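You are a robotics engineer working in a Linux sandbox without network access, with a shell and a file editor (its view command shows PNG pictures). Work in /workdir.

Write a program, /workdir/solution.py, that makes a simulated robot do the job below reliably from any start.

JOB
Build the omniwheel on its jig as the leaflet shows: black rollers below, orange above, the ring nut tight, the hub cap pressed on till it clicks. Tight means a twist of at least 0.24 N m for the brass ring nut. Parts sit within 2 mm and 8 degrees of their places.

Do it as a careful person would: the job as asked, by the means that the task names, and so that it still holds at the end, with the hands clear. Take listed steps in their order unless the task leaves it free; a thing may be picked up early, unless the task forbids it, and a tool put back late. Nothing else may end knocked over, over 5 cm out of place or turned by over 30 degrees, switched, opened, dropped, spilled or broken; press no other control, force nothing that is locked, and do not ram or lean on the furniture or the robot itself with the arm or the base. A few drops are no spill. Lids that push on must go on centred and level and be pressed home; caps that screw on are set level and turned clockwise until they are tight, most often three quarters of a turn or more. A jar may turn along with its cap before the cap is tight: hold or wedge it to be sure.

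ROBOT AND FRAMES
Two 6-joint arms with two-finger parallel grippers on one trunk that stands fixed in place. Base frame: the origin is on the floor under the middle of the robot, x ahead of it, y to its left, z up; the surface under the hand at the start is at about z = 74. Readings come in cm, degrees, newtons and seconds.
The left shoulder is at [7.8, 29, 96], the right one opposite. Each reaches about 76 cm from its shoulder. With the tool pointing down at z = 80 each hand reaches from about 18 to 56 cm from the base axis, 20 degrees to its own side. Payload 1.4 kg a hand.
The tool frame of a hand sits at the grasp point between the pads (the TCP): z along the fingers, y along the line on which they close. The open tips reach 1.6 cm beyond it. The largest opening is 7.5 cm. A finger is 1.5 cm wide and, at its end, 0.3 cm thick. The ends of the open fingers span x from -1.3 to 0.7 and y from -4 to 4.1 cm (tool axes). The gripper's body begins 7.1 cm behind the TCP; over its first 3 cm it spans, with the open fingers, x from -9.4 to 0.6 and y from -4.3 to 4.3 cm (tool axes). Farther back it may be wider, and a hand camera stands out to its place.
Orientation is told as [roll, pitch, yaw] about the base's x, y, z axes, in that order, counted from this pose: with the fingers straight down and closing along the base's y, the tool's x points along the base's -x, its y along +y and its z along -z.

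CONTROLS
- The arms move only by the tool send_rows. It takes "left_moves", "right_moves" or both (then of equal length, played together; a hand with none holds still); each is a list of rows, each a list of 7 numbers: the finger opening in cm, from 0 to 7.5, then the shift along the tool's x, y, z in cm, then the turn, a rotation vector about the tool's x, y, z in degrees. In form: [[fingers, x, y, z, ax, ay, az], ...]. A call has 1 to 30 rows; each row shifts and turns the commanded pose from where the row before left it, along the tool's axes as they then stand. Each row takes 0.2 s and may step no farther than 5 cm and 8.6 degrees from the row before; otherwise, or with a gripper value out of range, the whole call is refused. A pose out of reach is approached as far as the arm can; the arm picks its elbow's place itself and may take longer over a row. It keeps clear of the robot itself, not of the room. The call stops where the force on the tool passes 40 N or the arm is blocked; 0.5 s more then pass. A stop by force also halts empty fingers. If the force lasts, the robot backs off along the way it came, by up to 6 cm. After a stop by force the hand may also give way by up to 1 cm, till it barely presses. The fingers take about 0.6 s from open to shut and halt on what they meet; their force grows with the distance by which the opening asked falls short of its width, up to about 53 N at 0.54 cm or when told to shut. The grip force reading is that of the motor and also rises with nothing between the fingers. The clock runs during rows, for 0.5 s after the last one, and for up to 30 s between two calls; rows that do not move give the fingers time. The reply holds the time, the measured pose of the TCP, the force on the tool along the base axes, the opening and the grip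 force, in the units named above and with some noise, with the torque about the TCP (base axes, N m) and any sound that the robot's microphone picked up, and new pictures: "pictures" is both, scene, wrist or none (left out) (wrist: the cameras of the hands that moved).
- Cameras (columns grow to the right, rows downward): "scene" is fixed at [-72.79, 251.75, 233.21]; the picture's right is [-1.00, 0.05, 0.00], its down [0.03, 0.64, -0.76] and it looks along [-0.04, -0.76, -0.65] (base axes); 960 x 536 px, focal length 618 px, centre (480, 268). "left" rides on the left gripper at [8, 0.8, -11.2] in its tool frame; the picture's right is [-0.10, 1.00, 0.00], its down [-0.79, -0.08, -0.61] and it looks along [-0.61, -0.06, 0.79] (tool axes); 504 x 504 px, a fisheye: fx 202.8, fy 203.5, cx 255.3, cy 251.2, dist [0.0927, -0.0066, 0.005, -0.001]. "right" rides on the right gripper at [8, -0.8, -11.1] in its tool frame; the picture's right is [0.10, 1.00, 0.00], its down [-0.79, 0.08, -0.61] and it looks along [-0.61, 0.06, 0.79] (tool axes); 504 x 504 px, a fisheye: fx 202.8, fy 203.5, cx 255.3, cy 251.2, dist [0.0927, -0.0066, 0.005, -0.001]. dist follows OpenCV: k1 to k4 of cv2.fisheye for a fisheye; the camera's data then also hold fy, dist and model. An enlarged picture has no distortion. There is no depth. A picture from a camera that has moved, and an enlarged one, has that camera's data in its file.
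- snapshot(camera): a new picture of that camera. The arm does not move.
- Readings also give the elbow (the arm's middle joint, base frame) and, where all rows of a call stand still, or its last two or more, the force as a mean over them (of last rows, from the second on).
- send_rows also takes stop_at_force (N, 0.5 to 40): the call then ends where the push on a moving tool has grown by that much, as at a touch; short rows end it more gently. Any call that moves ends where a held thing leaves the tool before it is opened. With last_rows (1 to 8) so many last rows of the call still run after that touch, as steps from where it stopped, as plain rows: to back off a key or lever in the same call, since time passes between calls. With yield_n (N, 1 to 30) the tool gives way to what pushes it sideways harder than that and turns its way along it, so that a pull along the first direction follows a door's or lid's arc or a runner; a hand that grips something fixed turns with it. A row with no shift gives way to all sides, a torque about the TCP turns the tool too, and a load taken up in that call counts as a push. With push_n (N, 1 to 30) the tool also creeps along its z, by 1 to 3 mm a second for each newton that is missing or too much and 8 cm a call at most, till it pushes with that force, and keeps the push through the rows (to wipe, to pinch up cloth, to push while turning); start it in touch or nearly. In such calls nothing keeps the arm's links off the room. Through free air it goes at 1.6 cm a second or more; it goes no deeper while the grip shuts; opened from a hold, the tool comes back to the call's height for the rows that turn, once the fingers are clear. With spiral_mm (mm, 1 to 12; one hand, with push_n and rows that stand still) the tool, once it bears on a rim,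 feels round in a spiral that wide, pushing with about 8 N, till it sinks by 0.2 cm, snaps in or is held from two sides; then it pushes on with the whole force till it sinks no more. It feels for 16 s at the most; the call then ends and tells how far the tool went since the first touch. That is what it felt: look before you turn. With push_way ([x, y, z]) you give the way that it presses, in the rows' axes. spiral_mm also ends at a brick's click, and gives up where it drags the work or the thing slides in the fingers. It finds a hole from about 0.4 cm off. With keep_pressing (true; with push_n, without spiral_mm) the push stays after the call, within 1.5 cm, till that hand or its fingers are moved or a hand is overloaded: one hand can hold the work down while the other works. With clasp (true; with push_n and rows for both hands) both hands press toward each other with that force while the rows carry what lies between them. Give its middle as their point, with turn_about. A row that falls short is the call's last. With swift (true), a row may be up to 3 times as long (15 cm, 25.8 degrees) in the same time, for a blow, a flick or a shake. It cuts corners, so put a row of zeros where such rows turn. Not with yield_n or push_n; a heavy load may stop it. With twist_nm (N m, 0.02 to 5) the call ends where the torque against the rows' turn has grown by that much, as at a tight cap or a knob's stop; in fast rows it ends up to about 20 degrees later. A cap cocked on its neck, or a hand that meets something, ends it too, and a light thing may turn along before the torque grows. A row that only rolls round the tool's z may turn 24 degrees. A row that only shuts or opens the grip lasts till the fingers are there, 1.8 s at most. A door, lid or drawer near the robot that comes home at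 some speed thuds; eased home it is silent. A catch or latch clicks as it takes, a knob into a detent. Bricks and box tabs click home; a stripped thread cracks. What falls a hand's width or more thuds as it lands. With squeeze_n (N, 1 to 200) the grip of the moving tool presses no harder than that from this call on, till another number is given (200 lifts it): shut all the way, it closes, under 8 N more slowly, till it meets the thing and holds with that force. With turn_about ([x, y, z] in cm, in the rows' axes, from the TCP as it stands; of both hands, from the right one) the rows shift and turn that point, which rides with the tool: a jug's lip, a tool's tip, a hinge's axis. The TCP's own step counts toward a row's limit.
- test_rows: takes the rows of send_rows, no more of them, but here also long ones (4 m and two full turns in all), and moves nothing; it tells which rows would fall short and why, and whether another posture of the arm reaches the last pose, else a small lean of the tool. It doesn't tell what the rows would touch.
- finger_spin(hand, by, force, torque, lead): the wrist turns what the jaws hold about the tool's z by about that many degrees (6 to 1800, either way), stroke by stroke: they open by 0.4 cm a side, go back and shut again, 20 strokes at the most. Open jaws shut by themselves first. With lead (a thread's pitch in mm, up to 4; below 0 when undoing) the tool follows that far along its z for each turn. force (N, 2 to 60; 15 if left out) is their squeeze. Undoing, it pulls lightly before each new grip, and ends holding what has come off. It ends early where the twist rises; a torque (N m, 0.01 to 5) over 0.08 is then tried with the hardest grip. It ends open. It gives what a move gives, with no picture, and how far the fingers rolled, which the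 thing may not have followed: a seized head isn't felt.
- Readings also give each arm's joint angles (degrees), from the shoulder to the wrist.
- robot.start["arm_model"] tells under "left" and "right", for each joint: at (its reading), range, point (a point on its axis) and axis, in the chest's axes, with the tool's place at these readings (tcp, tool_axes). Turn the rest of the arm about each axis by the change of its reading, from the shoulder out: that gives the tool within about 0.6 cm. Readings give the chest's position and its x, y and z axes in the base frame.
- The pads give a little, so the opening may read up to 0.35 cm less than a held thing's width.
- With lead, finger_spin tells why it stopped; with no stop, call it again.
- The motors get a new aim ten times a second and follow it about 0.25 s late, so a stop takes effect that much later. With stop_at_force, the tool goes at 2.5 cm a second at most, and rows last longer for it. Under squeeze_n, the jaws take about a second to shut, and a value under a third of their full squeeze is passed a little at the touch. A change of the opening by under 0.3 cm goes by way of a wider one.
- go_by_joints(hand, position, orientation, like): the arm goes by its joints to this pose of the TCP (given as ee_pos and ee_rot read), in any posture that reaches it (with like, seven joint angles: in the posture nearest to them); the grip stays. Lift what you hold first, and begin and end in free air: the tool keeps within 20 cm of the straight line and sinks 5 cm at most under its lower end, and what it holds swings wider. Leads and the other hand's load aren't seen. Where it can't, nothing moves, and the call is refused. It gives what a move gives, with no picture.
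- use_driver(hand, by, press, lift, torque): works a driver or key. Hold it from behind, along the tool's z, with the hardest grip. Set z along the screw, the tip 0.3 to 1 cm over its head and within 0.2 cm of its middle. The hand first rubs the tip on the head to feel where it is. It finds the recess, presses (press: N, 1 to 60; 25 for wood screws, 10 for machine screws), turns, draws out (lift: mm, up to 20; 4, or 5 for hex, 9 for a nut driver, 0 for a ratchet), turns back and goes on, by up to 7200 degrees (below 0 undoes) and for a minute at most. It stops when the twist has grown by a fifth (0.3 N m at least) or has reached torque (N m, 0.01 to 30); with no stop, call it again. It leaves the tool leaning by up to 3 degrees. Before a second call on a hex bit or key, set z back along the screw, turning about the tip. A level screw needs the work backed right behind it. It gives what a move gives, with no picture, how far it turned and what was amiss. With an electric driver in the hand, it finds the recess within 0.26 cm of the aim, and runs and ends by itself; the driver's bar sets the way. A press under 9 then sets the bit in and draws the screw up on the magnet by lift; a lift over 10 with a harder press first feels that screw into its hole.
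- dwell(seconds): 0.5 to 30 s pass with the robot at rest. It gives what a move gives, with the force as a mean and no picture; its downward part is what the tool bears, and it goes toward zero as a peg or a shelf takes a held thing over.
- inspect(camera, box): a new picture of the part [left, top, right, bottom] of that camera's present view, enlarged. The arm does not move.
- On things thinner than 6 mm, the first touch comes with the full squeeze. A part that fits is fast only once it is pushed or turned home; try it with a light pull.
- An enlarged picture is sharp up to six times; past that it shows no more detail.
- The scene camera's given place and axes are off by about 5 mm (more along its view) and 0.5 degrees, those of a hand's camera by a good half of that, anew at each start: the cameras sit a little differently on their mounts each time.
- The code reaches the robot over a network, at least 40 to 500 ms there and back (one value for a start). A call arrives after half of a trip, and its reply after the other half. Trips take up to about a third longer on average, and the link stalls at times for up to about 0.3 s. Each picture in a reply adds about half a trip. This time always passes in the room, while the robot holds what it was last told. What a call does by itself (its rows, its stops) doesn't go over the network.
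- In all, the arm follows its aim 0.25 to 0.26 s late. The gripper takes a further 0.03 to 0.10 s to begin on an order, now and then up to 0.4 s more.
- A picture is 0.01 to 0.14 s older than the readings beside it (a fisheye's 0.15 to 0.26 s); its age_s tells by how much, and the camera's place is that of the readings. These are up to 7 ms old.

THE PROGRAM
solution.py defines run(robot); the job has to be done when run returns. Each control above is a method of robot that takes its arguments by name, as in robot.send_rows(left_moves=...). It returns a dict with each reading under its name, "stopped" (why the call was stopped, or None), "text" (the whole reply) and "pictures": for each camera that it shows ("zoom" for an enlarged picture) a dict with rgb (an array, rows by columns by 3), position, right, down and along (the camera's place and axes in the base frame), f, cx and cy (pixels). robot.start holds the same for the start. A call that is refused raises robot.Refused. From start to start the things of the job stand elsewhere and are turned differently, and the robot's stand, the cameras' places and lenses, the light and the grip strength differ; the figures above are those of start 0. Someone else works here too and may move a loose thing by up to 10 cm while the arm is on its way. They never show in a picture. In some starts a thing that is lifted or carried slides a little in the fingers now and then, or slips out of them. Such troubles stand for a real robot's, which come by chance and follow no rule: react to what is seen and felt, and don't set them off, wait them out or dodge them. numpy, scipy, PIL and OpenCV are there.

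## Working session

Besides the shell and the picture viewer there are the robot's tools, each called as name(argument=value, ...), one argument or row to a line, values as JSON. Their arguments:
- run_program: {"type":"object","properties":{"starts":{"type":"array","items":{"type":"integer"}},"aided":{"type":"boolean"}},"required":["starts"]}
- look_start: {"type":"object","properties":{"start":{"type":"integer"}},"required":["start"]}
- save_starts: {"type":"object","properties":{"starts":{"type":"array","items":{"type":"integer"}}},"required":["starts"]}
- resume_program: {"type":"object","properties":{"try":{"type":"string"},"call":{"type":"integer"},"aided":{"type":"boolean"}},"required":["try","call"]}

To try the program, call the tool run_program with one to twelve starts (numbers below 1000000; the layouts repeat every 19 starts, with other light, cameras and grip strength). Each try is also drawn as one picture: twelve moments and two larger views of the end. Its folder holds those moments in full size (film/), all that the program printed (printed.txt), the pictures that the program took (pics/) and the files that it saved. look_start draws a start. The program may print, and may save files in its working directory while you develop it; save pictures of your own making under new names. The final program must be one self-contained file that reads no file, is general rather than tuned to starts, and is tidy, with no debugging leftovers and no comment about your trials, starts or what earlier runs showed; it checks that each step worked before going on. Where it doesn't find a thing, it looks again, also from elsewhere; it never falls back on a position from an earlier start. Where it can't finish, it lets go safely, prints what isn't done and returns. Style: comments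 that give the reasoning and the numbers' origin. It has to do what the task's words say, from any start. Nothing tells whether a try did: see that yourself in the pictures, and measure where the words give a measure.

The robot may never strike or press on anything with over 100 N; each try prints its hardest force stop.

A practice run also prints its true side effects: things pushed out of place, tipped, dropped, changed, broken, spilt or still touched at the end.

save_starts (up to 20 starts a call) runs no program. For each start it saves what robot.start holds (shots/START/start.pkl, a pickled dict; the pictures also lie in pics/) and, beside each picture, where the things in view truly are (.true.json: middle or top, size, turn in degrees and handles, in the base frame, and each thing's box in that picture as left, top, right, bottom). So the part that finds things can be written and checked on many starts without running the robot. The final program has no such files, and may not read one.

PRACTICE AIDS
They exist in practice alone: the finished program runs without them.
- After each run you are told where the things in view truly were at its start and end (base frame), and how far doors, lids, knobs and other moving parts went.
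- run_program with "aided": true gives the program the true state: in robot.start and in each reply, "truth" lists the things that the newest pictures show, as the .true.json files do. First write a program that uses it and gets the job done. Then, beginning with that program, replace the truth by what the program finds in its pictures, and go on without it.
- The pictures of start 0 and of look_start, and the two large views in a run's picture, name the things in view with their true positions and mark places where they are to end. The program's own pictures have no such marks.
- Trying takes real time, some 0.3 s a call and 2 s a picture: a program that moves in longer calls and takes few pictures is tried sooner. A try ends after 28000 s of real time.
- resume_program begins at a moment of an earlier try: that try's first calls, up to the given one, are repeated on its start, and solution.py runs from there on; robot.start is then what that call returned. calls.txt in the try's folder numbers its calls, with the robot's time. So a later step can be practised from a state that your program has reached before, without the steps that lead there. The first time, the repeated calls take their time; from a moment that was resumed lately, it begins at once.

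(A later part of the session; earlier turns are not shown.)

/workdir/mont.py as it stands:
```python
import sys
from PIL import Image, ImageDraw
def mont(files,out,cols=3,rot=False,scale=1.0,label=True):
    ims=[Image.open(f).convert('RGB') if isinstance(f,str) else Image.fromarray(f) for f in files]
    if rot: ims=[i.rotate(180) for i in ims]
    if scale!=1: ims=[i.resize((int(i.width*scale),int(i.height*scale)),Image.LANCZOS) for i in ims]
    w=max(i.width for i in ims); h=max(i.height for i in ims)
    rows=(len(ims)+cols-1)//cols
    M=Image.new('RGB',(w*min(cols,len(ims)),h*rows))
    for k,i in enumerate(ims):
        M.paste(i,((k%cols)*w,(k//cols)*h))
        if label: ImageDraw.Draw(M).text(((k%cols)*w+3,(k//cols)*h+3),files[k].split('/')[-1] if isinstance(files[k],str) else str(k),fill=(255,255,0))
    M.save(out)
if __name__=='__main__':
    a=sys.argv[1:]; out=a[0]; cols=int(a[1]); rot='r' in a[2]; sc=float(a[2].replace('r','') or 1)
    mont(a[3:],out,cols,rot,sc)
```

```bash
cd /workdir && cat src/j_build.py
```

```text
# ---------------------------------------------------------------- building the wheel

WORK_SUPPORT = 0.3      # the wheel has many edges between parts of like colour, and more in the hand's shadow
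# Standard deviations of poses: the arm's remaining error, the hub's play in its socket, and a part's in its seat.
WORK_AT_REST = np.array([0.3, 0.3, 0.2, 1, 1, 3])
PLAY_IN_JIG = np.array([0.15, 0.15, 0.1, 1.5, 1.5, 3])
PLAY_IN_SEAT = np.array([0.06, 0.06, 0.03, 0.5, 0.5, 1.5])
# The torque reading holds up to about 0.2 N m of the joints' friction, so this much leaves the 0.24 N m a good margin.
TIGHT = 0.55


def in_axes_of(pose, spread):
    axes = np.kron(np.eye(2), pose[:3, :3])
    return axes * spread ** 2 @ axes.T


def turned_about(point, angle, pose):
    return shift(*point) @ rz(angle) @ shift(*-point) @ pose


class Assembler(Handler):
    """Fitted parts are kept at their nominal poses. Each picture of the wheel tells how far the arm finds it off them."""

    def seats_of(self, kind):
        return self.every(kind.holder)[0].pose @ kind.seats

    def free_seats(self, kind):
        taken = [thing.seat for thing in self.every(kind)]
        costs = [np.inf if number in taken else 0 for number in range(kind.count)]
        return Target(self.seats_of(kind), costs, kind.entry + 1, kind.drops)

    # ---- seeing the work

    def sight_work(self, view, doubtful=None):
        """Moves the view to where it fits the jig and the wheel, and gives the motion from their nominal
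        pose to the one at which the arm finds them. None if the picture doesn't show them, or the wheel is tipped."""
        pivot, offset = raised(self.jig.pose, 4), np.eye(4)
        wheel = [part for part in self.wheel() if part is not doubtful]
        stages = [([self.jig, *wheel], WORK_AT_REST, [(0, 0.25), (0, 0.6)])]
        if wheel:
            stages.append((wheel, PLAY_IN_JIG, [(yaw, 0.3) for yaw in (-3.5, 0, 3.5)]))
        for parts, spread, starts in stages:
            group = Group([(part.kind.shape, inv(pivot) @ part.pose) for part in parts])
            others = self.bodies(*parts) + ([(self.held.kind.shape, inv(offset) @ self.held.pose)] if self.held else [])
            fit = best_of(fit_pose(view, group, pivot @ rz(yaw), spread, others, reach) for yaw, reach in starts)
            view.move(pivot @ inv(fit.pose))
            offset = offset @ fit.pose @ inv(pivot)
        return offset if fit.support > WORK_SUPPORT and tilt_of(offset) < 2.2 else None

    def sight_held(self, view, tool):
        """Finds how the part lies between the fingers, since it may have slid."""
        shape, spread = self.held.kind.shape, in_axes_of(tool, IN_HAND)
        starts = product((self.in_hand, inv(self.grip.tool)), (0.08, 0.2, 0.5))
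        fit = best_of(fit_pose(view, shape, tool @ start, spread, self.bodies(), reach) for start, reach in starts)
        if fit.support > GOOD_SUPPORT:
            self.in_hand = inv(tool) @ fit.pose
        return fit.support > GOOD_SUPPORT

    def line_up(self, arm, seat, seen_before=True):
        """From a picture of the held part and the work: the tool's pose that has the part in this seat,
        and how far over that the fingers must let go. None if the picture doesn't show them."""
        held, kind = self.held, self.held.kind
        self.check_held(arm)
        held.pose = arm.pose @ self.in_hand
        view = arm.zoom((held.middle, min(kind.shape.radius, 5) + 0.6), (self.every(kind.holder)[0].middle, 5.3))
        offset = self.sight_work(view)
        if offset is None:
            return None
        # Close to a far seat, the hub hides the part; then the last sight of it has to do.
        if not self.sight_held(view, inv(offset) @ arm.pose) and not seen_before:
            return None
        tool = most_like(self.seats_of(kind)[seat] @ kind.turns @ inv(self.in_hand), arm.pose)
        _, drop = place_cost(self, held, Grip(inv(self.in_hand), self.grip.width), tool, (kind.drops[0], kind.mouth), np.inf)
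        return offset @ tool, drop

    def sits(self, arm, views, part):
        """Whether the pictures show the part in its seat, and no better anywhere near it."""
        kind, others = part.kind, self.bodies(part)
        snug = fit_pose(views, kind.shape, part.pose, PLAY_IN_SEAT, others, 0.15)
        starts = [part.pose @ shift(0, aside, up) for aside, up in ((0, 0.2), (-0.3, 0.45), (0.3, 0.45))]
        loose = best_of(fit_pose(views, kind.shape, start, ON_THE_WORK, others, 0.25) for start in starts)
        off = difference(most_like(part.pose @ kind.turns, loose.pose), loose.pose)
        # The job allows 2 mm and 8 degrees.
        astray = (norm(off[:3]) > 0.2 or norm(off[3:]) > 7) and loose.support > snug.support + 0.06
        return snug.support > WORK_SUPPORT and not astray and (kind.count == 1 or coloured(arm, views, kind, part.pose, others) > 0.5)

    def inspect(self, arm, kind):
        """Looks from two sides, and in doubt from three more, whether the fitted parts of this kind sit.
        Those that don't are loose parts again, wherever they lie."""
        doubtful = [part for part in self.wheel() if part.kind is kind]
        middle = np.r_[self.jig.middle[:2], doubtful[0].middle[2]]
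        for leans in ((-20, 20), (32, 5, -32)):
            views = [self.look(arm, middle, 7, 25, lean) for lean in leans]
            offsets = {view: self.sight_work(view, doubtful[0] if kind.count == 1 else None) for view in views}
            clear = [view for view in views if offsets[view] is not None]
            doubtful = [part for part in doubtful if not (clear and self.sits(arm, clear, part))]
            if not doubtful:
                # The hub can turn by some degrees in its socket.
                for part in self.wheel():
                    part.pose = turned_about(self.jig.middle, yaw_of(offsets[clear[0]]), part.pose)
                return
            if len(leans) == 2:
                self.right_wheel(arm)
        for part in doubtful:
            part.seat, others = None, self.bodies(part)
            starts = [part.pose @ shift(0, aside, up) for aside in (-0.4, 0.4) for up in np.arange(0.4, kind.mouth + 0.3, 0.5)]
            fit = best_of(fit_pose(views, kind.shape, start, ON_SOMETHING, others, 0.4) for start in starts)
            part.pose, part.covariance = fit.pose, fit.covariance
            if fit.support < GOOD_SUPPORT:
                self.lose(part, middle)

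    def right_wheel(self, arm):
        """If the hub has climbed onto the rim of its socket, which tips it by 9 degrees, takes the wheel by its top and sets it back."""
        hub, wheel = self.every(WHEEL_HUB)[0], self.wheel()
        group, others = Group([(part.kind.shape, inv(hub.pose) @ part.pose) for part in wheel]), self.bodies(*wheel)
        starts = np.array([hub.pose] + [nudged(hub.pose, [0, 0, 0.3, *tilt, 0]) for tilt in polar(9, range(0, 360, 30))])
        view = self.look(arm, hub.middle, 7, 25)
        fit = best_fit(view, group, np.concatenate([starts @ rz(yaw) for yaw in (0, -8, 8, -16, 16)]), ON_THE_WORK, 1.0, others)
        if fit.support < WORK_SUPPORT or tilt_of(fit.pose) < 3:
            return
        headings = heading_to(arm, hub.middle) - yaw_of(fit.pose) + np.array([-30, 0, 30])
        grips = np.array([grip.tool for grip in pitched_grips((0, 0, STUD_TOP), headings, 1.3, 1.54)])
        seat = most_like(self.seats_of(WHEEL_HUB)[0] @ WHEEL_HUB.turns, fit.pose)
        costs = posture_costs(arm, fit.pose @ grips, HOVER) + posture_costs(arm, seat @ grips, 1)
        grip = grips[np.argmin(costs + [palm_cost(self, fit.pose @ grip, [(group, fit.pose)]) for grip in grips])]
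        arm.opening = 4.6       # wide enough for the nut, if that is on already
        self.travel(arm, raised(fit.pose @ grip, 2), descent=1)
        fit = fit_pose(arm.zoom((hub.middle, 7)), group, fit.pose, fit.covariance + np.diag(TRAINED_ARM ** 2), others, 0.3)
        arm.settle(fit.pose @ grip, 0.12)
        arm.set_fingers(0, squeeze_n=SQUEEZE)
        arm.burden = sum(part.kind.weight for part in wheel)
        arm.settle(raised(seat @ grip, SOCKET_DEPTH + 0.2), 0.1, SLOWLY)
        arm.glide(seat @ grip, SLOWLY)
        arm.burden = 0.0
        arm.glide(seat @ grip, SLOWLY)
        arm.set_fingers(4.6)
        for part, (_, on_hub) in zip(wheel, group.bodies):
            part.pose = seat @ on_hub

    # ---- fitting a part

    def lower(self, arm, goal, drop):
        """Down by stages. The arm is soft, so a part that is caught only holds it back, with about 3 N for each cm.
        A part on the wheel's axis is then turned to and fro, which lets it find its way."""
        kind = self.held.kind
        for height in [*np.arange(kind.mouth - 0.8, drop + 0.4, -1.3), drop]:
            stage = raised(goal, height)
            arm.glide(stage, SLOWLY)
            if arm.pose[2, 3] > stage[2, 3] + 0.35 and kind.count == 1:
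                axis = (stage @ self.in_hand)[:3, 3]
                arm.follow(*[[arm.joints_for(turned_about(axis, angle, stage))] for angle in (2, 4, 1, -2, -4, -1, 3, -3, 0)])
            self.check_held(arm)
            if arm.pose[2, 3] > stage[2, 3] + 0.35:
                return False
        return True

    def height_in_seat(self, arm, seat):
        """How far a picture shows the held part over its seat; infinite unless it is right in line with it."""
        sight = self.line_up(arm, seat)
        if sight is None:
            return np.inf
        seated = sight[0] @ self.in_hand
        off = difference(seated, arm.pose @ self.in_hand)
        aside = off[:2] @ rz(yaw_of(seated))[:2, :2]
        return off[2] if norm(aside / self.held.kind.leeway) < 1 and norm(off[3:]) < 5 else np.inf

    def press_cap(self, arm):
        """Presses harder step by step till the cap clicks, which takes about 11 N.
        Should the click go unheard, the cap has to be seen in its seat after the hardest press."""
        joints = arm.joints
        for force in (4, 8, 12, 15, 18):
            reply = arm.follow([joints], press=force, stride=1, squeeze_n=2 * SQUEEZE)
            clicked = any(sound in str(reply.get("heard")) for sound in ("snap", "click"))
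            if clicked or reply["stopped"]:
                break
        arm.follow([joints], press=1.5, stride=1)
        return clicked or (not reply["stopped"] and self.height_in_seat(arm, 0) < 0.1)

    def insert(self, arm, place):
        """Steers the held part over its seat by sight and lowers it; where it catches, lifts it and tries again."""
        kind = self.held.kind
        for height in (1, 4):
            self.travel(arm, raised(place.tool, kind.entry + height), descent=1)
            sight = self.line_up(arm, place.seat, seen_before=False)
            if sight:
                break
        else:
            return False
        if kind.entry > kind.mouth:
            arm.settle(raised(sight[0], kind.entry + 0.4), 0.15)
        # Seen end on, a roller's place along its axis may be off by as much as its pocket allows, so later tries vary that.
        for along in (0, 0, -0.1, 0.1, -0.17, 0.17):
            arm.settle(raised(sight[0], kind.mouth + 0.3), 0.12)
            goal, drop = sight = self.line_up(arm, place.seat) or sight
            goal = goal @ shift(*along * (kind.shape is ROLLER) * self.in_hand[:3, 0])
            # A part that has slid far in the fingers leaves them no room, or asks for a pose that the arm can't take.
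            if drop is None or arm.settle(raised(goal, kind.mouth + 0.3)) > 0.5:
                break
            if self.lower(arm, goal, drop) and self.height_in_seat(arm, place.seat) < drop + 0.3:
                if kind is not HUB_CAP or self.press_cap(arm):
                    return True
        return False

    # ---- the nut

    def sight_nut(self, arm, nut):
        """The nut's place as the arm finds it, and its height over its seat. None if it isn't on the stud."""
        view = arm.zoom((nut.middle - [0, 0, 1.5], 5.5))
        offset = self.sight_work(view)
        starts = [raised(nut.pose, -sunk) for sunk in (-0.15, 0.15)]
        fit = best_of(fit_pose(view, NUT, start, [0.1, 0.1, 0.3, 3, 3, 1], self.bodies(nut), 0.3) for start in starts)
        if offset is None or fit.support < WORK_SUPPORT + 0.05:
            return None, None
        nut.pose = fit.pose
        return (offset @ fit.pose)[:3, 3], fit.pose[2, 3] - self.seats_of(RING_NUT)[0, 2, 3]

    def holds_nut(self, arm, grip, floor):
        """Whether the fingers have the nut, and stay clear of the blue disc's top at this height.
        If the thread drew them down on that disc they would jam there, which feels like a tight nut."""
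        return abs(arm.gap - grip.width) < 0.45 and apply(arm.pose, finger_skin(arm.gap))[:, 2].min() > floor + 0.25

    def tighten(self, arm, stroke):
        """Turns on by 2 degrees at a time; a seated nut takes about 0.05 N m more with each step. True when it is tight."""
        reached = np.argmin(norm(stroke - arm.joints))
        for joints in stroke[reached + 2:reached + 50:2]:
            if arm.follow([joints], press=1.5)["stopped"]:
                break
            if arm.torque[2] >= TIGHT:
                return True
        return False

    def screw_down(self, nut):
        """Runs the nut down stroke by stroke with a light grip, and makes its last turn with the hardest. True when it is tight."""
        arm, grip, first, last = widest_stroke(self, nut)
        seat = self.seats_of(RING_NUT)[0]
        nut.pose = raised(seat, np.clip(nut.pose[2, 3] - seat[2, 3], 0, THREAD))
        arm.opening = grip.width + 1.3
        self.travel(arm, raised(shift(*nut.pose[:3, 3]) @ rz(first) @ grip.tool, 1.5), descent=1)
        turned = 0
        for _ in range(15 + int(9 * 360 / (first - last))):     # half again as many turns as the thread has
            place, height = self.sight_nut(arm, nut)
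            # A nut that hasn't sunk in two and a half turns has missed the thread.
            if place is None or (turned > 900 and height > THREAD - 0.1):
                return False
            # A stroke's postures, degree by degree.
            stroke = [arm.joints_for(shift(*place) @ rz(yaw) @ grip.tool) for yaw in np.arange(first, last, -1)]
            floor, low, tight = place[2] - height, height < 0.15, False
            arm.settle(shift(*place) @ rz(first) @ grip.tool, 0.12)
            arm.set_fingers(0, squeeze_n=55 if low else 12)
            # The arm may drift up or down by 3 mm while the fingers shut; a poor grip is taken anew.
            if self.holds_nut(arm, grip, floor):
                # A stop takes a quarter of a second to act, so the last turn is made slowly.
                stopped = arm.follow(stroke[::4], swing=4 if low else 8.2, press=1.5, twist_nm=0.2)["stopped"]
                turned += (first - last) * (not stopped)
                tight = low and stopped and self.tighten(arm, stroke)
                arm.follow([arm.joints])
                tight = tight and self.holds_nut(arm, grip, floor)
            arm.set_fingers(grip.width + 1.3)
            if tight:
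                return True
            arm.follow(stroke[np.argmin(norm(stroke - arm.joints))::-4])
            if arm.adrift:
                arm.anchor()
        raise Unfinished("the ring nut won't run home")

    # ---- the order of work

    def next_part(self, kind):
        """The loose thing to deal with now: first what would be buried under the wheel or lies on it, then the handiest part."""
        def in_the_works(thing):
            low = thing.middle[2] < TABLE_Z + 3.5
            return norm((thing.middle - self.jig.middle)[:2]) < 7.5 and (kind in (WHEEL_HUB, GREY_DISC) or not low)

        things = [thing for thing in self.loose() if thing.kind is kind or (in_the_works(thing) and thing.setbacks < 2)]
        return min(things, key=lambda thing: (thing.setbacks + len(thing.tried_grips) // (6 if in_the_works(thing) else 2),
                                              not in_the_works(thing), thing.kind is kind, not thing.laid_ready,
                                              norm(thing.middle - self.working.base)))

    def finish_off(self, thing, seat):
        """What is left to do once a part lies in its seat."""
        if thing.kind is not RING_NUT or self.screw_down(thing):
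            thing.seat, thing.pose = seat, self.seats_of(thing.kind)[seat]
            self.inspect(self.working, thing.kind)
        else:
            self.right_wheel(self.working)

    def work_on(self, kind):
        """One step toward having all parts of this kind in their seats."""
        thing = self.next_part(kind)
        if not self.confirm(thing):
            return
        plan = None
        if thing.kind is kind:
            target = self.free_seats(kind)
            gaps = norm(target.seats[:, :3, 3] - thing.pose[:3, 3]) + target.costs
            # A nut that has taken the thread must not be lifted: the wheel would come along.
            threaded = kind is RING_NUT and gaps.min() < THREAD - 0.2
            if threaded or (gaps.min() < kind.drops[0] + 0.35 and not thing.doubted):
                thing.doubted = True
                return self.finish_off(thing, gaps.argmin())
            plan = make_plan(self, thing, target, EASY_COST * (1 + thing.laid_ready))
        if plan is None:
            thing.setbacks += not self.move_aside(thing)
            if thing.setbacks > 3:
                raise Unfinished("neither hand can get at the " + thing.kind.name)
        elif self.pick_up(thing, plan[0]):
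            if self.insert(self.working, plan[1]):
                self.let_go(self.working)
                self.finish_off(thing, plan[1].seat)
            else:
                self.put_away(self.working)
                thing.tried_grips = [plan[0].grip] * 2
                if self.wheel():
                    self.inspect(self.working, max((part.kind for part in self.wheel()), key=LEAFLET.index))

    def missing(self):
        """The kinds that aren't yet all in their seats, in the leaflet's order."""
        return [kind for kind in LEAFLET if sum(part.kind is kind for part in self.wheel()) < kind.count]

    def build(self):
        """Works through the leaflet. A part takes one to three steps, so the limits leave room for many setbacks."""
        steps, searches = dict.fromkeys(LEAFLET, 0), 0
        while self.missing():
            kind = self.missing()[0]
            steps[kind] += 1
            if steps[kind] > 20 + 5 * kind.count:
                raise Unfinished("the %s won't go in" % kind.name)
            if not any(thing.kind is kind for thing in self.loose()):
                searches += 1
                if searches > 3:
                    raise Unfinished("a %s is nowhere to be seen" % kind.name)
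                self.survey()
                continue
            searches = 0
            try:
                self.work_on(kind)
            except Slipped:
                self.recover(kind)

    def recover(self, kind):
        """A part that slipped over a free seat is looked for there first; any other, round the place where it fell."""
        fallen = self.held
        self.let_go(self.working)
        target = self.free_seats(kind)
        gaps = norm(target.seats[:, :2, 3] - fallen.pose[:2, 3]) + target.costs
        if fallen.kind is kind and gaps.min() < 1:
            fallen.pose = raised(target.seats[gaps.argmin()], kind.drops[0])
        else:
            self.lose(fallen, np.r_[fallen.middle[:2], TABLE_Z])

    def clear_off(self):
        """Lays down what is still held and takes the hands away."""
        if self.held:
            with suppress(Slipped):
                self.put_away(self.working)
        self.held = None
        if self.working:
            self.park(self.working)


def run(robot):
    assembler = Assembler(robot)
    for stage in (assembler.build, assembler.clear_off):
        try:
            stage()
        except (Unfinished, robot.Refused) as trouble:
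            print("Stopped:", trouble)
    if assembler.missing():
        print("Not fitted:", ", ".join(kind.name for kind in assembler.missing()))
    else:
        print("The omniwheel is built: all parts sit, the ring nut is tight and the hub cap is on.")
```

```bash
cd /workdir && d=runs/056_start241/pics; python3 mont.py m.jpg 4 r0.6 $(ls $d/*.png | tail -20); grep -n "" runs/056_start241/calls.txt | sed -n 480,524p | cut -c1-60 | tr '\n' ';'
```

```text
480:480 925.6 s send_rows;481:481 926.0 s snapshot;482:482 928.5 s send_rows;483:483 928.9 s snapshot;484:484 932.6 s send_rows;485:485 933.6 s go_by_joints;486:486 936.8 s send_rows;487:487 937.2 s inspect;488:488 939.8 s send_rows;489:489 940.1 s inspect;490:490 941.5 s inspect;491:491 946.0 s send_rows;492:492 946.3 s inspect;493:493 948.4 s send_rows;494:494 951.2 s send_rows;495:495 952.8 s send_rows;496:496 955.4 s send_rows;497:497 959.1 s send_rows;498:498 959.5 s inspect;499:499 962.5 s send_rows;500:500 963.9 s send_rows;501:501 964.3 s inspect;502:502 966.6 s send_rows;503:503 969.2 s send_rows;504:504 969.6 s inspect;505:505 972.1 s send_rows;506:506 974.0 s send_rows;507:507 976.6 s send_rows;508:508 977.0 s inspect;509:509 979.2 s send_rows;510:510 979.6 s inspect;511:511 984.3 s send_rows;512:512 984.6 s inspect;513:513 991.0 s send_rows;514:514 992.1 s go_by_joints;515:515 997.5 s send_rows;516:516 997.8 s inspect;517:517 999.9 s send_rows;518:518 1002.7 s send_rows;519:519 1005.8 s send_rows;520:520 1012.5 s send_rows;521:521 1015.0 s send_rows;522:522 1016.4 s send_rows;523:523 1018.3 s send_rows;524:524 1021.3 s send_rows;
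```

View /workdir/m.jpg

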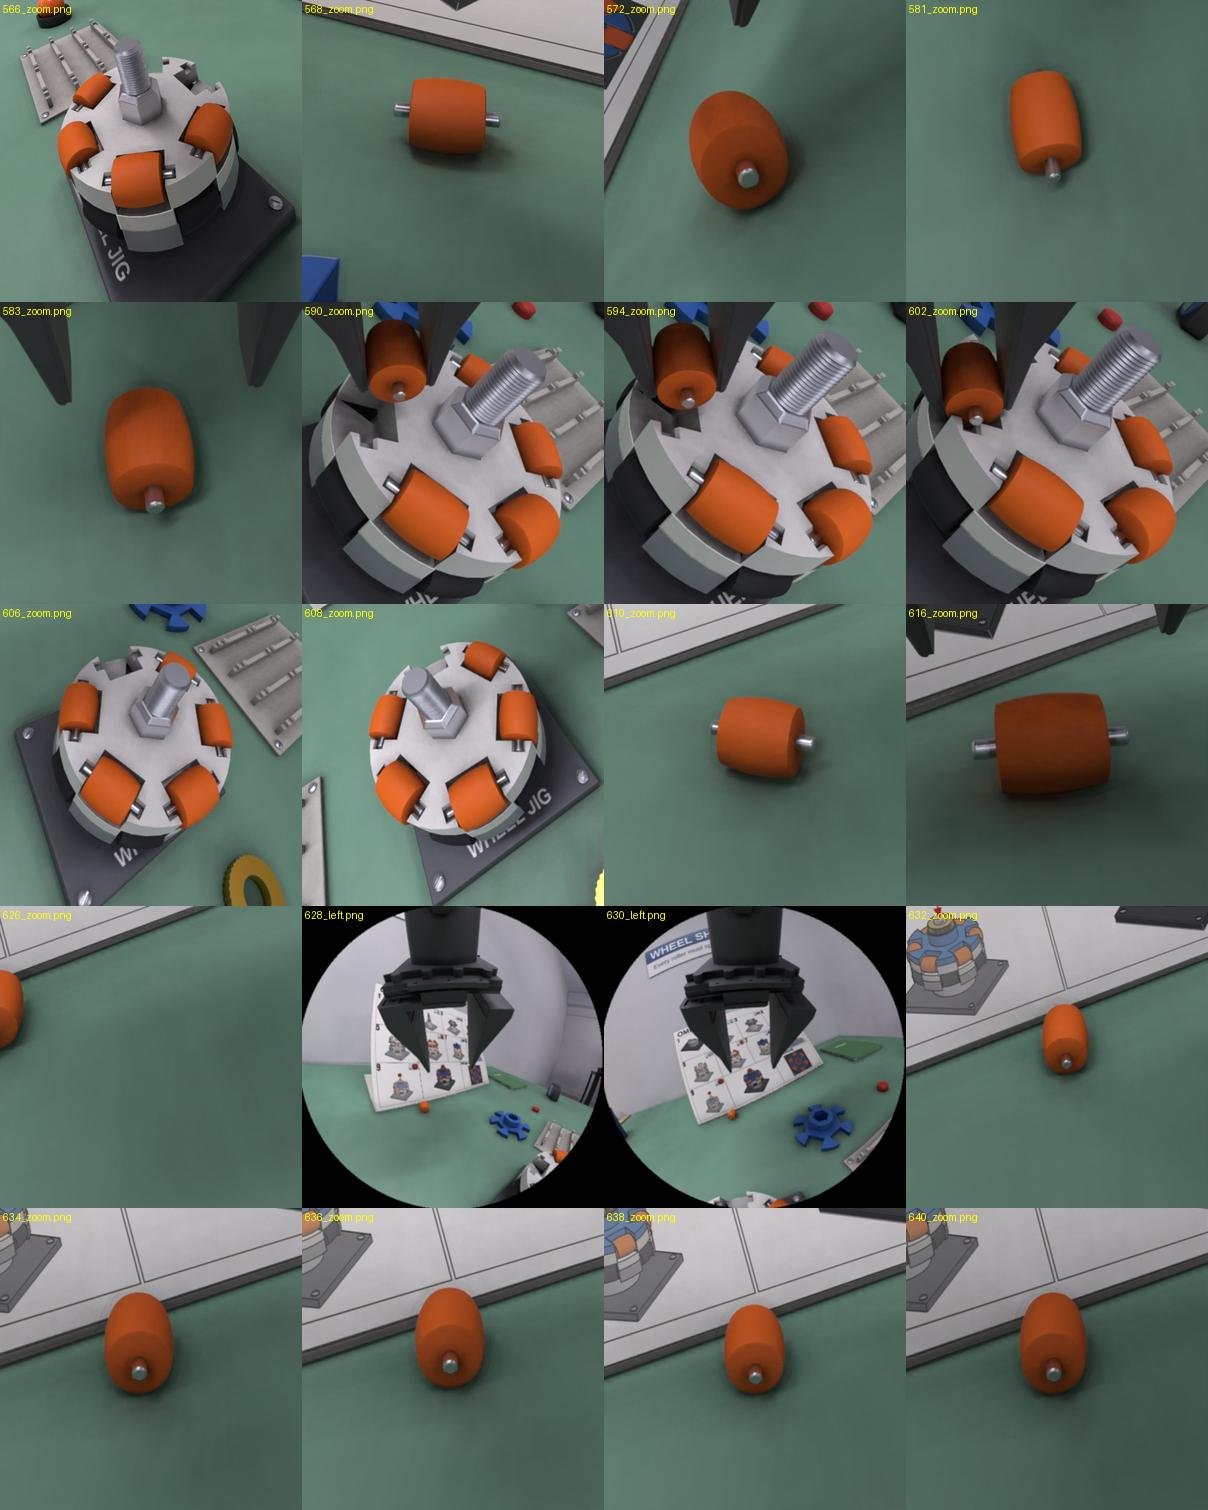

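```bash
cd /workdir && cat src/c_zhand.py src/c_zkinds.py; cat dev_head.py dev_run.py
```

```text
# ---------------------------------------------------------------- the hand, in its tool frame

DOWN = np.diag([-1.0, 1.0, -1.0, 1.0])      # the tool with roll, pitch and yaw at zero
TIP, WIDEST = 1.6, 7.5
# A finger with its pad at y = 0, fitted to the hand cameras' pictures: a wedge whose back slopes by 41 degrees.
FINGER_SOLID = Lofted([(-5.4, -6.52, 0.6, 0.32, 2.505), (-0.98, -2.85, 0.6, 0.069, 0.717), (TIP, -0.62, 0.6, 0, 0.277)])
# The rest follows the told sizes of the gripper and the place of its camera, with a little to spare.
FINGER_ROOT = Lofted([(-8.0, -9.4, 0.7, 0.3, 2.9), (-6.2, -9.4, 0.7, 0.3, 2.9), (-5.4, -6.5, 0.6, 0.3, 2.5)])
FINGER = Shape(FINGER_SOLID, unseen=[FINGER_ROOT])
PALM = Shape(Lofted([(-11, -9.4, 0.9, -4.5, 4.5), (-6.9, -9.4, 0.9, -4.5, 4.5)]),      # the gripper's body
             Lofted([(-27, -7.8, -1.0, -3.4, 3.4), (-11, -7.8, -1.0, -3.4, 3.4)]))     # the wrist
CAMERA_BOX = Shape(Lofted([(-15, -1, 10.2, -2.6, 2.6), (-12, 5.5, 10.5, -2.6, 2.6), (-9.8, 8, 9.7, -2.6, 2.6)]))
# Points on the hand's surface, for measuring clearances; they lie closest at the fingertips, which come nearest to things.
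FINGER_SKIN = np.r_[FINGER_SOLID.skin([TIP, 1.3, 0.9, 0.5, 0, -0.5, -1, -1.8, -2.7, -3.6, -4.5],
                                      [0.25, 0.3, 0.4, 0.5, 0.5, 0.6, 0.7, 0.9, 1, 1, 1]),
                    FINGER_ROOT.skin([-5.4, -6.2, -8], 1.2), [(-9.4, y, -4.85) for y in (0.3, 1.6, 2.9)]]
CAMERA_SKIN = CAMERA_BOX.solids[0].skin([-15, -13.5, -12, -11, -9.8], 1.8)
PALM_SKIN = np.r_[PALM.solids[0].skin([-6.9, -9, -11], 1.5), PALM.solids[1].skin(np.arange(-27, -11, 2.6), 2.3),
                  [(x, y, -6.9) for x in np.arange(-8, 0.5, 1.2) for y in (-1.2, 0, 1.2)], CAMERA_SKIN]
MIRROR = np.diag([1.0, -1.0, 1.0, 1.0])
OPEN_FINGERS = Shape(*[Lofted(FINGER_SOLID.sections, side @ shift(y=WIDEST / 2)) for side in (np.eye(4), MIRROR)])


def hand_bodies(tool, gap):
    """The parts of a hand that can stand in its own camera's view."""
    return [(FINGER, tool @ shift(y=gap / 2)), (FINGER, tool @ MIRROR @ shift(y=gap / 2)), (PALM, tool)]


def finger_skin(gap):
    one = FINGER_SKIN + [0, gap / 2, 0]
    return np.r_[one, one * [1, -1, 1]]


# ---------------------------------------------------------------- how each kind of thing is found, held and fitted

# The outline of a finger's pad, as in FINGER_SOLID.
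PAD_OUTLINE = along_path(np.array([[0.6, 0, -1], [0.6, 0, TIP], [-0.62, 0, TIP], [-2.85, 0, -1]]))[:, :3]


class Grip:
    """A way to hold a part: the tool's pose in the part's frame, and the width between the pads."""

    def __init__(self, tool, width, cost=0.0):
        self.tool, self.width, self.cost = tool, width, cost


def pitched_grips(point, yaws, depth, width, cost=0.0, pitches=(-30, -15, 0, 10, 20, 28, 35, 42, 48, 53)):
    """Grips with a level closing line and the fingertips sunk by depth below the point, evenly on both sides of it."""
    grips = []
    for pitch in pitches:
        turn = ry(-pitch) @ DOWN
        ahead, _, up = apply(turn, PAD_OUTLINE).T
        sunk = ahead[up < up.min() + depth]
        tool = shift(-(sunk.min() + sunk.max()) / 2, 0, -up.min() - depth) @ turn
        grips += [Grip(shift(*point) @ rz(yaw) @ tool, width, cost) for yaw in yaws]
    return grips


def yaws(step, span=360):
    return np.array([rz(yaw) for yaw in np.arange(0, span, step)])


class Look:
    """One way a thing may lie. spots: (height, radius of its colour, radius at which that colour has ended);
    poses: the turns to try in a close picture; floors: the heights of what it may lie on;
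    rarity: by how much this look has to fit better than the usual one to be believed."""

    def __init__(self, spots, poses, floors=(0,), rarity=0.0):
        self.spots, self.poses, self.floors, self.rarity = spots, poses, floors, rarity


class Kind:
    """turns: those that leave the part as it is. seats: its places in the frame of its holder, the part that takes it.
    mouth, entry: how far over its seat the close fit begins, and where it is clear of the work altogether.
    drops: the least and the greatest height over its seat at which it is let go. weight: in N.
    leeway: how far aside, along its x and y, it may seem in its seat, by the fit's play and the picture's error."""

    def __init__(self, name, shape, colour, looks, count=1, turns=None, grips=(), holder=None, seats=(),
                 mouth=0.0, entry=0.0, drops=(0.0, 0.2), weight=0.1, leeway=(0.16, 0.16)):
        self.name, self.shape, self.colour, self.looks, self.count = name, shape, colour, looks, count
        self.turns, self.grips, self.holder, self.seats = turns, grips, holder, seats
        self.mouth, self.entry, self.drops, self.weight, self.leeway = mouth, entry, drops, weight, leeway


# The heights and widths in this section are those of the models above.
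SHAFT_TOP, STUD_TOP, SOCKET_DEPTH = 5.7, 8.32, 0.55
THREAD = 0.85           # the nut slides down the stud to this height over its seat; the rest takes six turns
EASY_COST = 12          # a part that can't be picked and fitted for less is first laid ready in a better place
ONLY_TO_FETCH = 30      # the cost of a grip that is good for moving a part, but not for fitting it
FLOORS = (0, 0.8, 2)    # a small part may lie on the table, on the jig's plate or on a disc


def fallen_grips(pose, point, depth, width):
    """Grips for a part that lies the wrong way up. Taken at one steep pitch and set down at the opposite one, it makes a quarter turn."""
    grips = pitched_grips(point, [0, 180], depth, width, pitches=(0, 25, 38, 50))
    return [Grip(inv(pose) @ grip.tool, width, ONLY_TO_FETCH) for grip in grips]


def disc_kind(name, shape, colour, face, grips, tooth, height):
    """A disc whose seat is at this height on the hub. Pinching its nearest tooth reaches 4.6 cm farther."""
    by_tooth = pitched_grips((*polar(4.6, [tooth])[0], face), [tooth + 180], min(face - 0.25, 1), 2.57, ONLY_TO_FETCH, (35, 42, 48))
    return Kind(name, shape, colour, [Look([(face, 4.5, 5.8)], yaws(6, 60))], 1, yaws(60), grips + by_tooth,
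                WHEEL_HUB, [shift(z=height)], SHAFT_TOP - height, STUD_TOP - height, weight=0.6, leeway=(0.35, 0.35))


def roller_kind(colour, holder, face, turned):
    """A roller is held round its barrel or by the ends of its pins. The fingers can't enter the disc, so
    they take it by their very tips, which lets its barrel into the pocket before they open.
    Out of a tight corner it is fetched by one half of the barrel; out of a groove, by its top or askew by the pins."""
    by_pins = rz(90) @ DOWN @ shift(-0.2, 0, 0.35 - TIP)
    grips = pitched_grips((0, 0, 0), [0], 0.55, 2.0) + [Grip(by_pins, 3.2)]
    for point in ((-0.8, 0, 0), (0.8, 0, 0), (0, 0, 0.45)):
        grips += pitched_grips(point, [0], 0.55, 2.0, EASY_COST, (0, 20, 35, 48))
    grips += pitched_grips((0, 0, 0.8), [0], 0.55, 1.94, ONLY_TO_FETCH, (0, 20, 35, 48))
    grips += [Grip(rz(askew) @ by_pins @ shift(0.3), 3.2, EASY_COST) for askew in (-12, 0, 12)]
    # Beyond 60 degrees round the barrel, the lower finger would be in the table or the disc.
    turns = np.array([rz(flip) @ rx(roll) for flip in (0, 180) for roll in range(-60, 61, 6)])
    seats = [turn @ rz(turned) @ shift(AXLE_RADIUS, 0, face - SLOT_DEPTH + PIN_RADIUS) @ rz(90) for turn in yaws(60)]
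    lying = Look([(1.1, 0.8, 2.2)], shift(z=1) @ yaws(12, 180), FLOORS)
    leaning_on_a_pin = Look([], shift(z=1.38) @ yaws(20) @ ry(52), rarity=0.1)
    stuck_on_end = Look([], shift(z=1.1) @ yaws(360) @ ry(90), rarity=0.1)
    return Kind(colour + " roller", ROLLER, colour, [lying, leaning_on_a_pin, stuck_on_end], 6, turns, grips,
                holder, seats, 1.25, 1.25, (0.22, 1.0), leeway=(0.3, 0.19))


FIXED_JIG = Kind("jig", JIG, "dark", [Look([(0.9, 5, 7.5)], yaws(6, 180))])
FIXED_RACK = Kind("rack", RACK, "pale", [Look([(0.5, 5.5, 8.5)], yaws(4, 180))], 2)
HUB_TOPPLED = shift(3.5, 0, 1.77) @ ry(-97)
WHEEL_HUB = Kind("hub", HUB, "plain",
                 [Look([(7.6, 0.6, 2.2), (6.2, 0.6, 2.6), (0.5, 1.8, 3)], yaws(10, 60), FLOORS[:2]),
                  Look([(1.3, 4, 4.8), (1.3, 0.9, 4.8)], yaws(10) @ HUB_TOPPLED, rarity=0.05)], 1, yaws(60),
                 pitched_grips((0, 0, 5.5), [90], 1.8, 2.2) + fallen_grips(HUB_TOPPLED, (0, 0, 1.35), 0.9, 2.45)
                 + fallen_grips(HUB_TOPPLED @ rz(30), (0.5, 0, 1.4), 0.45, 2.2)
                 + pitched_grips((0, 0, STUD_TOP), [0, 20, 40], 1.8, 1.54, ONLY_TO_FETCH, (55, 63, 70)),
                 FIXED_JIG, [shift(z=3.0 - SOCKET_DEPTH) @ rz(30)], SOCKET_DEPTH, SOCKET_DEPTH, weight=0.8)
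GREY_DISC = disc_kind("grey disc", GREY, "pale", 1.3, pitched_grips((0, 0, 1.3), [90], 0.95, 2 * POCKET_FLOOR), 30, 0.7)
WHITE_DISC = disc_kind("white disc", WHITE, "pale", 2.15, pitched_grips((0, 0, 2.15), [0], 0.95, 2 * POCKET_FLOOR), 0, 2.0)
BLUE_DISC = disc_kind("blue disc", BLUE, "blue", 0.9, pitched_grips((0, 0, 2.5), [90], 1.2, 3.5), 0, 4.18)
BLACK_ROLLER = roller_kind("black", GREY_DISC, 1.3, 0)
ORANGE_ROLLER = roller_kind("orange", WHITE_DISC, 2.15, 30)
NUT_ON_EDGE = shift(0.45, 0, 1.68) @ ry(-90)
RING_NUT = Kind("ring nut", NUT, "brass",
                [Look([(0.8, 1.6, 2.6)], yaws(360), FLOORS), Look([], yaws(15, 180) @ NUT_ON_EDGE, rarity=0.1)], 1, yaws(10),
                pitched_grips((0, 0, 0.9), [0], 0.68, 3.36) + fallen_grips(NUT_ON_EDGE, (-0.3, 0, 1.68), 0.6, 3.36),
                WHEEL_HUB, [shift(z=6.7)], 1.62, 1.62, (THREAD, THREAD), 0.4)
CAP_ON_EDGE, CAP_OVERTURNED = shift(0.6, 0, 1.2) @ ry(-90), shift(z=1.2) @ ry(180)
# The soft wrist can press the cap home only with the hand fairly upright, so steeper grips serve just to fetch it.
HUB_CAP = Kind("hub cap", CAP, "red",
               [Look([(1, 0.9, 2.2)], yaws(360), FLOORS), Look([], yaws(15) @ CAP_ON_EDGE, rarity=0.1),
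                Look([], yaws(360) @ CAP_OVERTURNED)], 1, yaws(10),
               pitched_grips((0, 0, 1.2), [0], 0.85, 2.4, pitches=(-15, 0, 10, 18, 25))
               + pitched_grips((0, 0, 1.2), [0], 0.85, 2.4, ONLY_TO_FETCH)
               + fallen_grips(CAP_ON_EDGE, (-0.4, 0, 1.2), 0.6, 2.4) + fallen_grips(CAP_OVERTURNED, (0, 0, 1.2), 0.7, 2.4),
               WHEEL_HUB, [shift(z=7.8)], 0.55, 0.55, (0.15, 0.15))     # it slides on to 0.3 cm over its seat, and is pressed from there
LEAFLET = [WHEEL_HUB, GREY_DISC, BLACK_ROLLER, WHITE_DISC, ORANGE_ROLLER, BLUE_DISC, RING_NUT, HUB_CAP]
# Large things are looked for first, since they hide and carry the small ones.
SEARCH_ORDER = [FIXED_RACK, WHITE_DISC, GREY_DISC, BLUE_DISC, WHEEL_HUB, RING_NUT, HUB_CAP, ORANGE_ROLLER, BLACK_ROLLER]


# ================================================================ development only
import pickle, time, traceback, sys, os
np.set_printoptions(precision=2, suppress=True, linewidth=200)
LOG = []; BUDGET = 1400
NOTES = open('notes.txt', 'w') if os.getcwd() != '/workdir' else sys.stdout
SPY = None
class Spy:
    def __init__(s, robot):
        global SPY
        s.r = robot; s.start = robot.start; s.Refused = robot.Refused; s.n = 0; s.clock = 0; s.wait = 0; SPY = s; s.t0 = time.time(); s.pic = 0
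    def __getattr__(s, name):
        def call(**kw):
            if s.n >= BUDGET: raise RuntimeError('call budget used up')
            t = time.time(); r = getattr(s.r, name)(**kw); s.wait += time.time() - t; s.n += 1; s.clock = r.get('clock', s.clock)
            LOG.append(('call', s.n, name, kw, {k: v for k, v in r.items() if k != 'pictures'}))
            if r.get('stopped'): note('   STOPPED', r['stopped'])
            if 'out of reach' in r['text']: note('!short')
            for k in r:
                if 'sound' in k or 'hear' in k: note('   SOUND', k, r[k])
            return r
        return call
def note(*a):
    print('[%d %.0f]' % (SPY.n, SPY.clock) if SPY else '', *[round(float(x), 2) if isinstance(x, (float, np.floating)) else x for x in a], file=NOTES, flush=True)
def dump():
    pickle.dump(LOG, open('log.pkl', 'wb'))
def _named(): return {k: v for k, v in globals().items() if isinstance(v, (Kind, Shape))}
def save_obj(obj, name):
    ids = {id(v): k for k, v in _named().items()}
    class P(pickle.Pickler):
        def persistent_id(s, o):
            if isinstance(o, Spy): return 'SPY'
            if isinstance(o, type) and globals().get(o.__name__) is o: return o.__name__
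            return ids.get(id(o))
    with open(name, 'wb') as f: P(f).dump(obj)
def load_obj(name):
    class U(pickle.Unpickler):
        def persistent_load(s, k): return globals()[k]
    return U(open(name, 'rb')).load()
def _view_state(v):
    d = {k: x for k, x in v.__dict__.items() if k not in ('smooth', 'slope_x', 'slope_y')}; d['rgb'] = cv2.imencode('.png', v.rgb)[1]; return d
def _view_restore(v, d):
    View.__init__(v, dict(rgb=cv2.imdecode(d['rgb'], 1), f=d['focal'][0], fy=d['focal'][1], cx=d['centre'][0] + .5, cy=d['centre'][1] + .5, dist=d['fisheye']), d['pose'], d['hand'])
View.__getstate__ = _view_state; View.__setstate__ = _view_restore
def _arm_state(a):
    d = dict(a.__dict__); d['lens'] = {k: v for k, v in a.lens.items() if k != 'rgb'}; return d
def _arm_restore(a, d): a.__dict__.update(d); a.lens['rgb'] = np.zeros((504, 504, 3), np.uint8)
Arm.__getstate__ = _arm_state; Arm.__setstate__ = _arm_restore
def drawn(view, items, others=(), text=''):
    im = view.rgb.copy()
    for k, (sh, T) in enumerate(items):
        e = visible_edges(view, sh, T, [b for j, b in enumerate(items) if j != k] + list(others), most=900)
        for u in view.pixels(apply(T, e[:, :3])): cv2.circle(im, (int(u[0] * 16), int(u[1] * 16)), 10, [(255, 255, 0), (255, 0, 255), (0, 255, 255), (255, 0, 0)][k % 4], -1, cv2.LINE_AA, 4)
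    im = np.ascontiguousarray(im[::-1, ::-1]); cv2.putText(im, text, (5, 30), 0, 0.55, (255, 255, 255), 1, cv2.LINE_AA); return im
def shot(tag, view, items, others=(), text=''):
    cv2.imwrite('o%03d_%s.jpg' % (view.n, tag.replace(' ', '_')), drawn(view, items, others, text)[..., ::-1])
FITS = []
_fit_pose = fit_pose
def fit_pose(*a, **k):
    f = _fit_pose(*a, **k); FITS.append(f); del FITS[:-20]; return f
def wrap(cls, name):
    def deco(fn):
        old = getattr(cls, name); setattr(cls, name, lambda *a, **k: fn(old, *a, **k))
    return deco
@wrap(Arm, 'learn')
def _(old, arm, seen, true, *a):
    before = arm.pose; old(arm, seen, true, *a)
    note('  learn', arm.name, len(arm.sightings), 'miss', difference(true, seen), 'left', difference(true, arm.pose @ inv(before) @ seen), 'd4', arm.errors[9])
@wrap(Arm, 'find_mount')
def _(old, arm):
    r = old(arm); note('mount', arm.name, r, max(f.support for f in FITS[-3:]), difference(arm.told_mount, arm.mount)); return r
@wrap(Cell, 'measure')
def _(old, c, view, kind, place, others):
    b = old(c, view, kind, place, others)
    note(' measure', kind.name, c.working.name, place, b.pose[:3, 3], 'tilt', tilt_of(b.pose), 'sup', b.support, 'col', coloured(c.working, [view], kind, b.pose, others))
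    if SPY:
        shot('measure', view, [(kind.shape, b.pose)], others, '%s %.2f' % (kind.name, b.support))
        save_obj((c.working.mat, view, kind, 0, place, others, b), 'm%03d.pkl' % SPY.n)
    return b
@wrap(Cell, 'refine')
def _(old, c, arm, view, thing):
    was = thing.pose; cov = thing.covariance; del FITS[:]; r = old(c, arm, view, thing); s = max(f.support for f in FITS)
    note(' refine', thing.kind.name, arm.name, r, 'sup', s, 'moved', difference(was, thing.pose), 'at', thing.pose[:3, 3])
    if SPY:
        shot('refine', view, [thing.body], c.bodies(thing), '%s %.2f %s' % (thing.kind.name, s, r))
        save_obj((arm.mat, view, thing.kind, was, cov, c.bodies(thing), thing.pose), 'r%03d.pkl' % SPY.n)
    return r
@wrap(Cell, 'carve_clutter')
def _(old, c, glances):
    old(c, glances)
    if SPY: save_obj([g.view for g in glances], 'glances%03d.pkl' % SPY.n)
def lean_of(T): return 'p%.0f/r%.0f' % (np.degrees(np.arcsin(-T[2, 0])), np.degrees(np.arcsin(T[2, 1])))
_make_plan = make_plan
def make_plan(c, thing, target, *a, **k):
    t = time.time(); r = _make_plan(c, thing, target, *a, **k); p, q = r or (None, None)
    if SPY:
        note('PLAN', thing.kind.name, thing.pose[:3, 3], *(['NONE'] if not p else [p.arm.name, 'w', p.grip.width, 'open', p.opening, 'drop', q.drop, lean_of(p.tool), lean_of(q.tool), 'seat', q.seat, target.seats[q.seat][:3, 3] - c.things[0].pose[:3, 3]]), '%.1fs' % (time.time() - t))
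        save_obj((c, thing, target), 'plan%03d.pkl' % SPY.n)
    return r
@wrap(Arm, 'glide')
def _(old, arm, goal, *a, **k):
    d = difference(arm.pose, goal); q0 = arm.joints; r = old(arm, goal, *a, **k); e = difference(goal, arm.pose)
    LOG.append(('glide', SPY.n if SPY else 0, arm.side, q0, arm.joints_for(goal), arm.joints, arm.burden, d, e, k))
    note('    glide', d[:3], 'err', e[:3], 'rot', norm(e[3:]), 'F', arm.force, 'Tz', arm.torque[2]); return r
@wrap(Assembler, 'height_in_seat')
def _(old, c, arm, seat):
    r = old(c, arm, seat); note('  HEIGHT', r); return r
@wrap(Assembler, 'line_up')
def _(old, c, arm, seat, **k):
    r = old(c, arm, seat, **k)
    if r is None: note('!lineup none')
    else:
        S = c.seats_of(c.held.kind)[seat]; d = difference(r[0] @ c.in_hand, arm.pose @ c.in_hand)
        note('  LINE at', d[:3] @ S[:3, :3], d[3:] @ S[:3, :3], 'drop', r[1])
    return r
@wrap(Assembler, 'lower')
def _(old, c, arm, goal, drop):
    n = SPY.n; r = old(c, arm, goal, drop); note('  lowered', r, arm.pose[2, 3] - goal[2, 3], 'wiggles', SPY.n - n - sum(l[0] == 'glide' and l[1] > n for l in LOG)); return r
@wrap(Assembler, 'sits')
def _(old, c, arm, views, part):
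    r = old(c, arm, views, part); b = best_of(FITS[-3:])
    note('  sits' if r else '!doubt', part.kind.name, part.seat, FITS[-4].support, b.support, difference(np.eye(4), inv(part.pose) @ b.pose))
    if not r and SPY: save_obj((c, arm, views, part), 'sits%03d.pkl' % SPY.n)
    return r
@wrap(Assembler, 'work_on')
def _(old, c, kind):
    save_obj(c, 'state%03d.pkl' % SPY.n)
    try: old(c, kind)
    except Slipped: note('!SLIPPED', c.working.pose[:3, 3], c.working.gap); raise
    finally: dump()
    save_obj(c, 'state%03d.pkl' % SPY.n)
@wrap(Arm, 'set_fingers')
def _(old, arm, opening, **k):
    r = old(arm, opening, **k); note('   fingers', opening, '->', arm.gap, r[arm.name + '_gripper_force']); return r
@wrap(Assembler, 'pick_up')
def _(old, c, thing, pick):
    r = old(c, thing, pick)
    if not r: note('!nopick')
    return r
@wrap(Assembler, 'survey')
def _(old, c):
    old(c); note('!survey lacks', *[k.name for k in SEARCH_ORDER if len(c.every(k)) < k.count])
@wrap(Assembler, 'sight_held')
def _(old, c, view, tool):
    was = c.in_hand; del FITS[:]; r = old(c, view, tool); note('  held', r, 'sup', max(f.support for f in FITS), 'off', difference(was, c.in_hand), 'gap', c.working.gap)
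    if SPY: shot('work', view, [t.body for t in [c.jig] + c.wheel()] + [(c.held.kind.shape, tool @ c.in_hand)])
    return r
@wrap(Assembler, 'sight_work')
def _(old, c, view, doubtful=None):
    if SPY: save_obj((c, view, doubtful), 'h%03d_%d.pkl' % (SPY.n, view.n) if view.n != SPY.n else 'h%03d.pkl' % SPY.n)
    del FITS[:]; r = old(c, view, doubtful); P = raised(c.jig.pose, 4)
    note('  work', r is not None, 'sup', np.array([f.support for f in FITS]), 'off', r is not None and difference(P, r @ P))
    if SPY: shot('work', view, [t.body for t in [c.jig] + c.wheel()])
    return r
@wrap(View, '__init__')
def _(old, v, *a):
    old(v, *a); v.n = SPY.n if SPY else 0
@wrap(Assembler, 'insert')
def _(old, c, arm, place):
    if SPY: save_obj((c, arm, place), 'inst%03d.pkl' % SPY.n)
    r = old(c, arm, place)
    if not r: note('!NOT INSERTED')
    return r
@wrap(Assembler, 'finish_off')
def _(old, c, thing, seat):
    if SPY: save_obj((c, thing, seat), 'fin%03d.pkl' % SPY.n)
    old(c, thing, seat); note('INSTALLED' if thing.seat is not None else 'NOT SEATED', thing.kind.name)
@wrap(Assembler, 'sight_nut')
def _(old, c, arm, nut):
    r = old(c, arm, nut); note('NUT', r[1], best_of(FITS[-2:]).support, tilt_of(nut.pose)); return r
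@wrap(Arm, 'follow')
def _(old, arm, *legs, **k):
    r = old(arm, *legs, **k)
    if k.get('press'): note('    push', k['press'], 'F', arm.force, 'T', arm.torque, 'yaw', yaw_of(arm.pose @ rz(90)), 'lag', difference(arm.aim, arm.told_pose), 'z', arm.pose[2, 3], 'gap', arm.gap)
    return r
_widest_stroke = widest_stroke
def widest_stroke(c, nut):
    r = _widest_stroke(c, nut); note('!stroke', r[0].name, 180 - tilt_of(r[1].tool), r[2] - r[3]); return r
_reach_over = reach_over
def reach_over(c, thing):
    r = _reach_over(c, thing); note('REACH', thing.kind.name, thing.middle, 'axis', wrapped(yaw_of(thing.pose) - heading_to(c.nearer_arm(thing.middle), thing.middle), 180), r and (r[0].name, 180 - tilt_of(r[1]), r[2])); return r
@wrap(Assembler, 'right_wheel')
def _(old, c, arm):
    note('!right_wheel'); n = SPY.n; save_obj(c, 'rw%03d.pkl' % n); old(c, arm); note('  righted' if SPY.n > n + 3 else '  upright', [(round(f.support, 2), round(tilt_of(f.pose), 1)) for f in FITS[-4:]])
def resumed(robot, path):
    o = load_obj('/workdir/runs/' + path); c = o[0] if isinstance(o, tuple) else o
    c.__class__ = Assembler; robot.n = int(''.join(filter(str.isdigit, path.split('/')[-1])))
    return o
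@wrap(Arm, 'read')
def _(old, arm, reply):
    arm.force = np.array(reply[arm.name + "_wrist_force"]); return old(arm, reply)
@wrap(Assembler, 'holds_nut')
def _(old, c, arm, grip, floor):
    r = old(c, arm, grip, floor); note('  TIPS' if r else '  TIPS-BAD', apply(arm.pose, finger_skin(arm.gap))[:, 2].min() - floor, arm.gap); return r
_run = run
def do_job(assembler, robot):
    global Assembler
    A = Assembler; 
    for stage in (assembler.build, assembler.clear_off):
        try: stage()
        except (Unfinished, robot.Refused) as trouble: print("Stopped:", trouble)
    print("missing", [k.name for k in assembler.missing()])
def run(robot):
    global NOTES
    NOTES = open('notes.txt', 'w')
    robot = Spy(robot)
    try: main(robot)
    except Exception: print(traceback.format_exc()[-250:]); traceback.print_exc(file=NOTES)
    note('END real %.0f wait %.0f' % (time.time() - robot.t0, robot.wait))
    dump()
```

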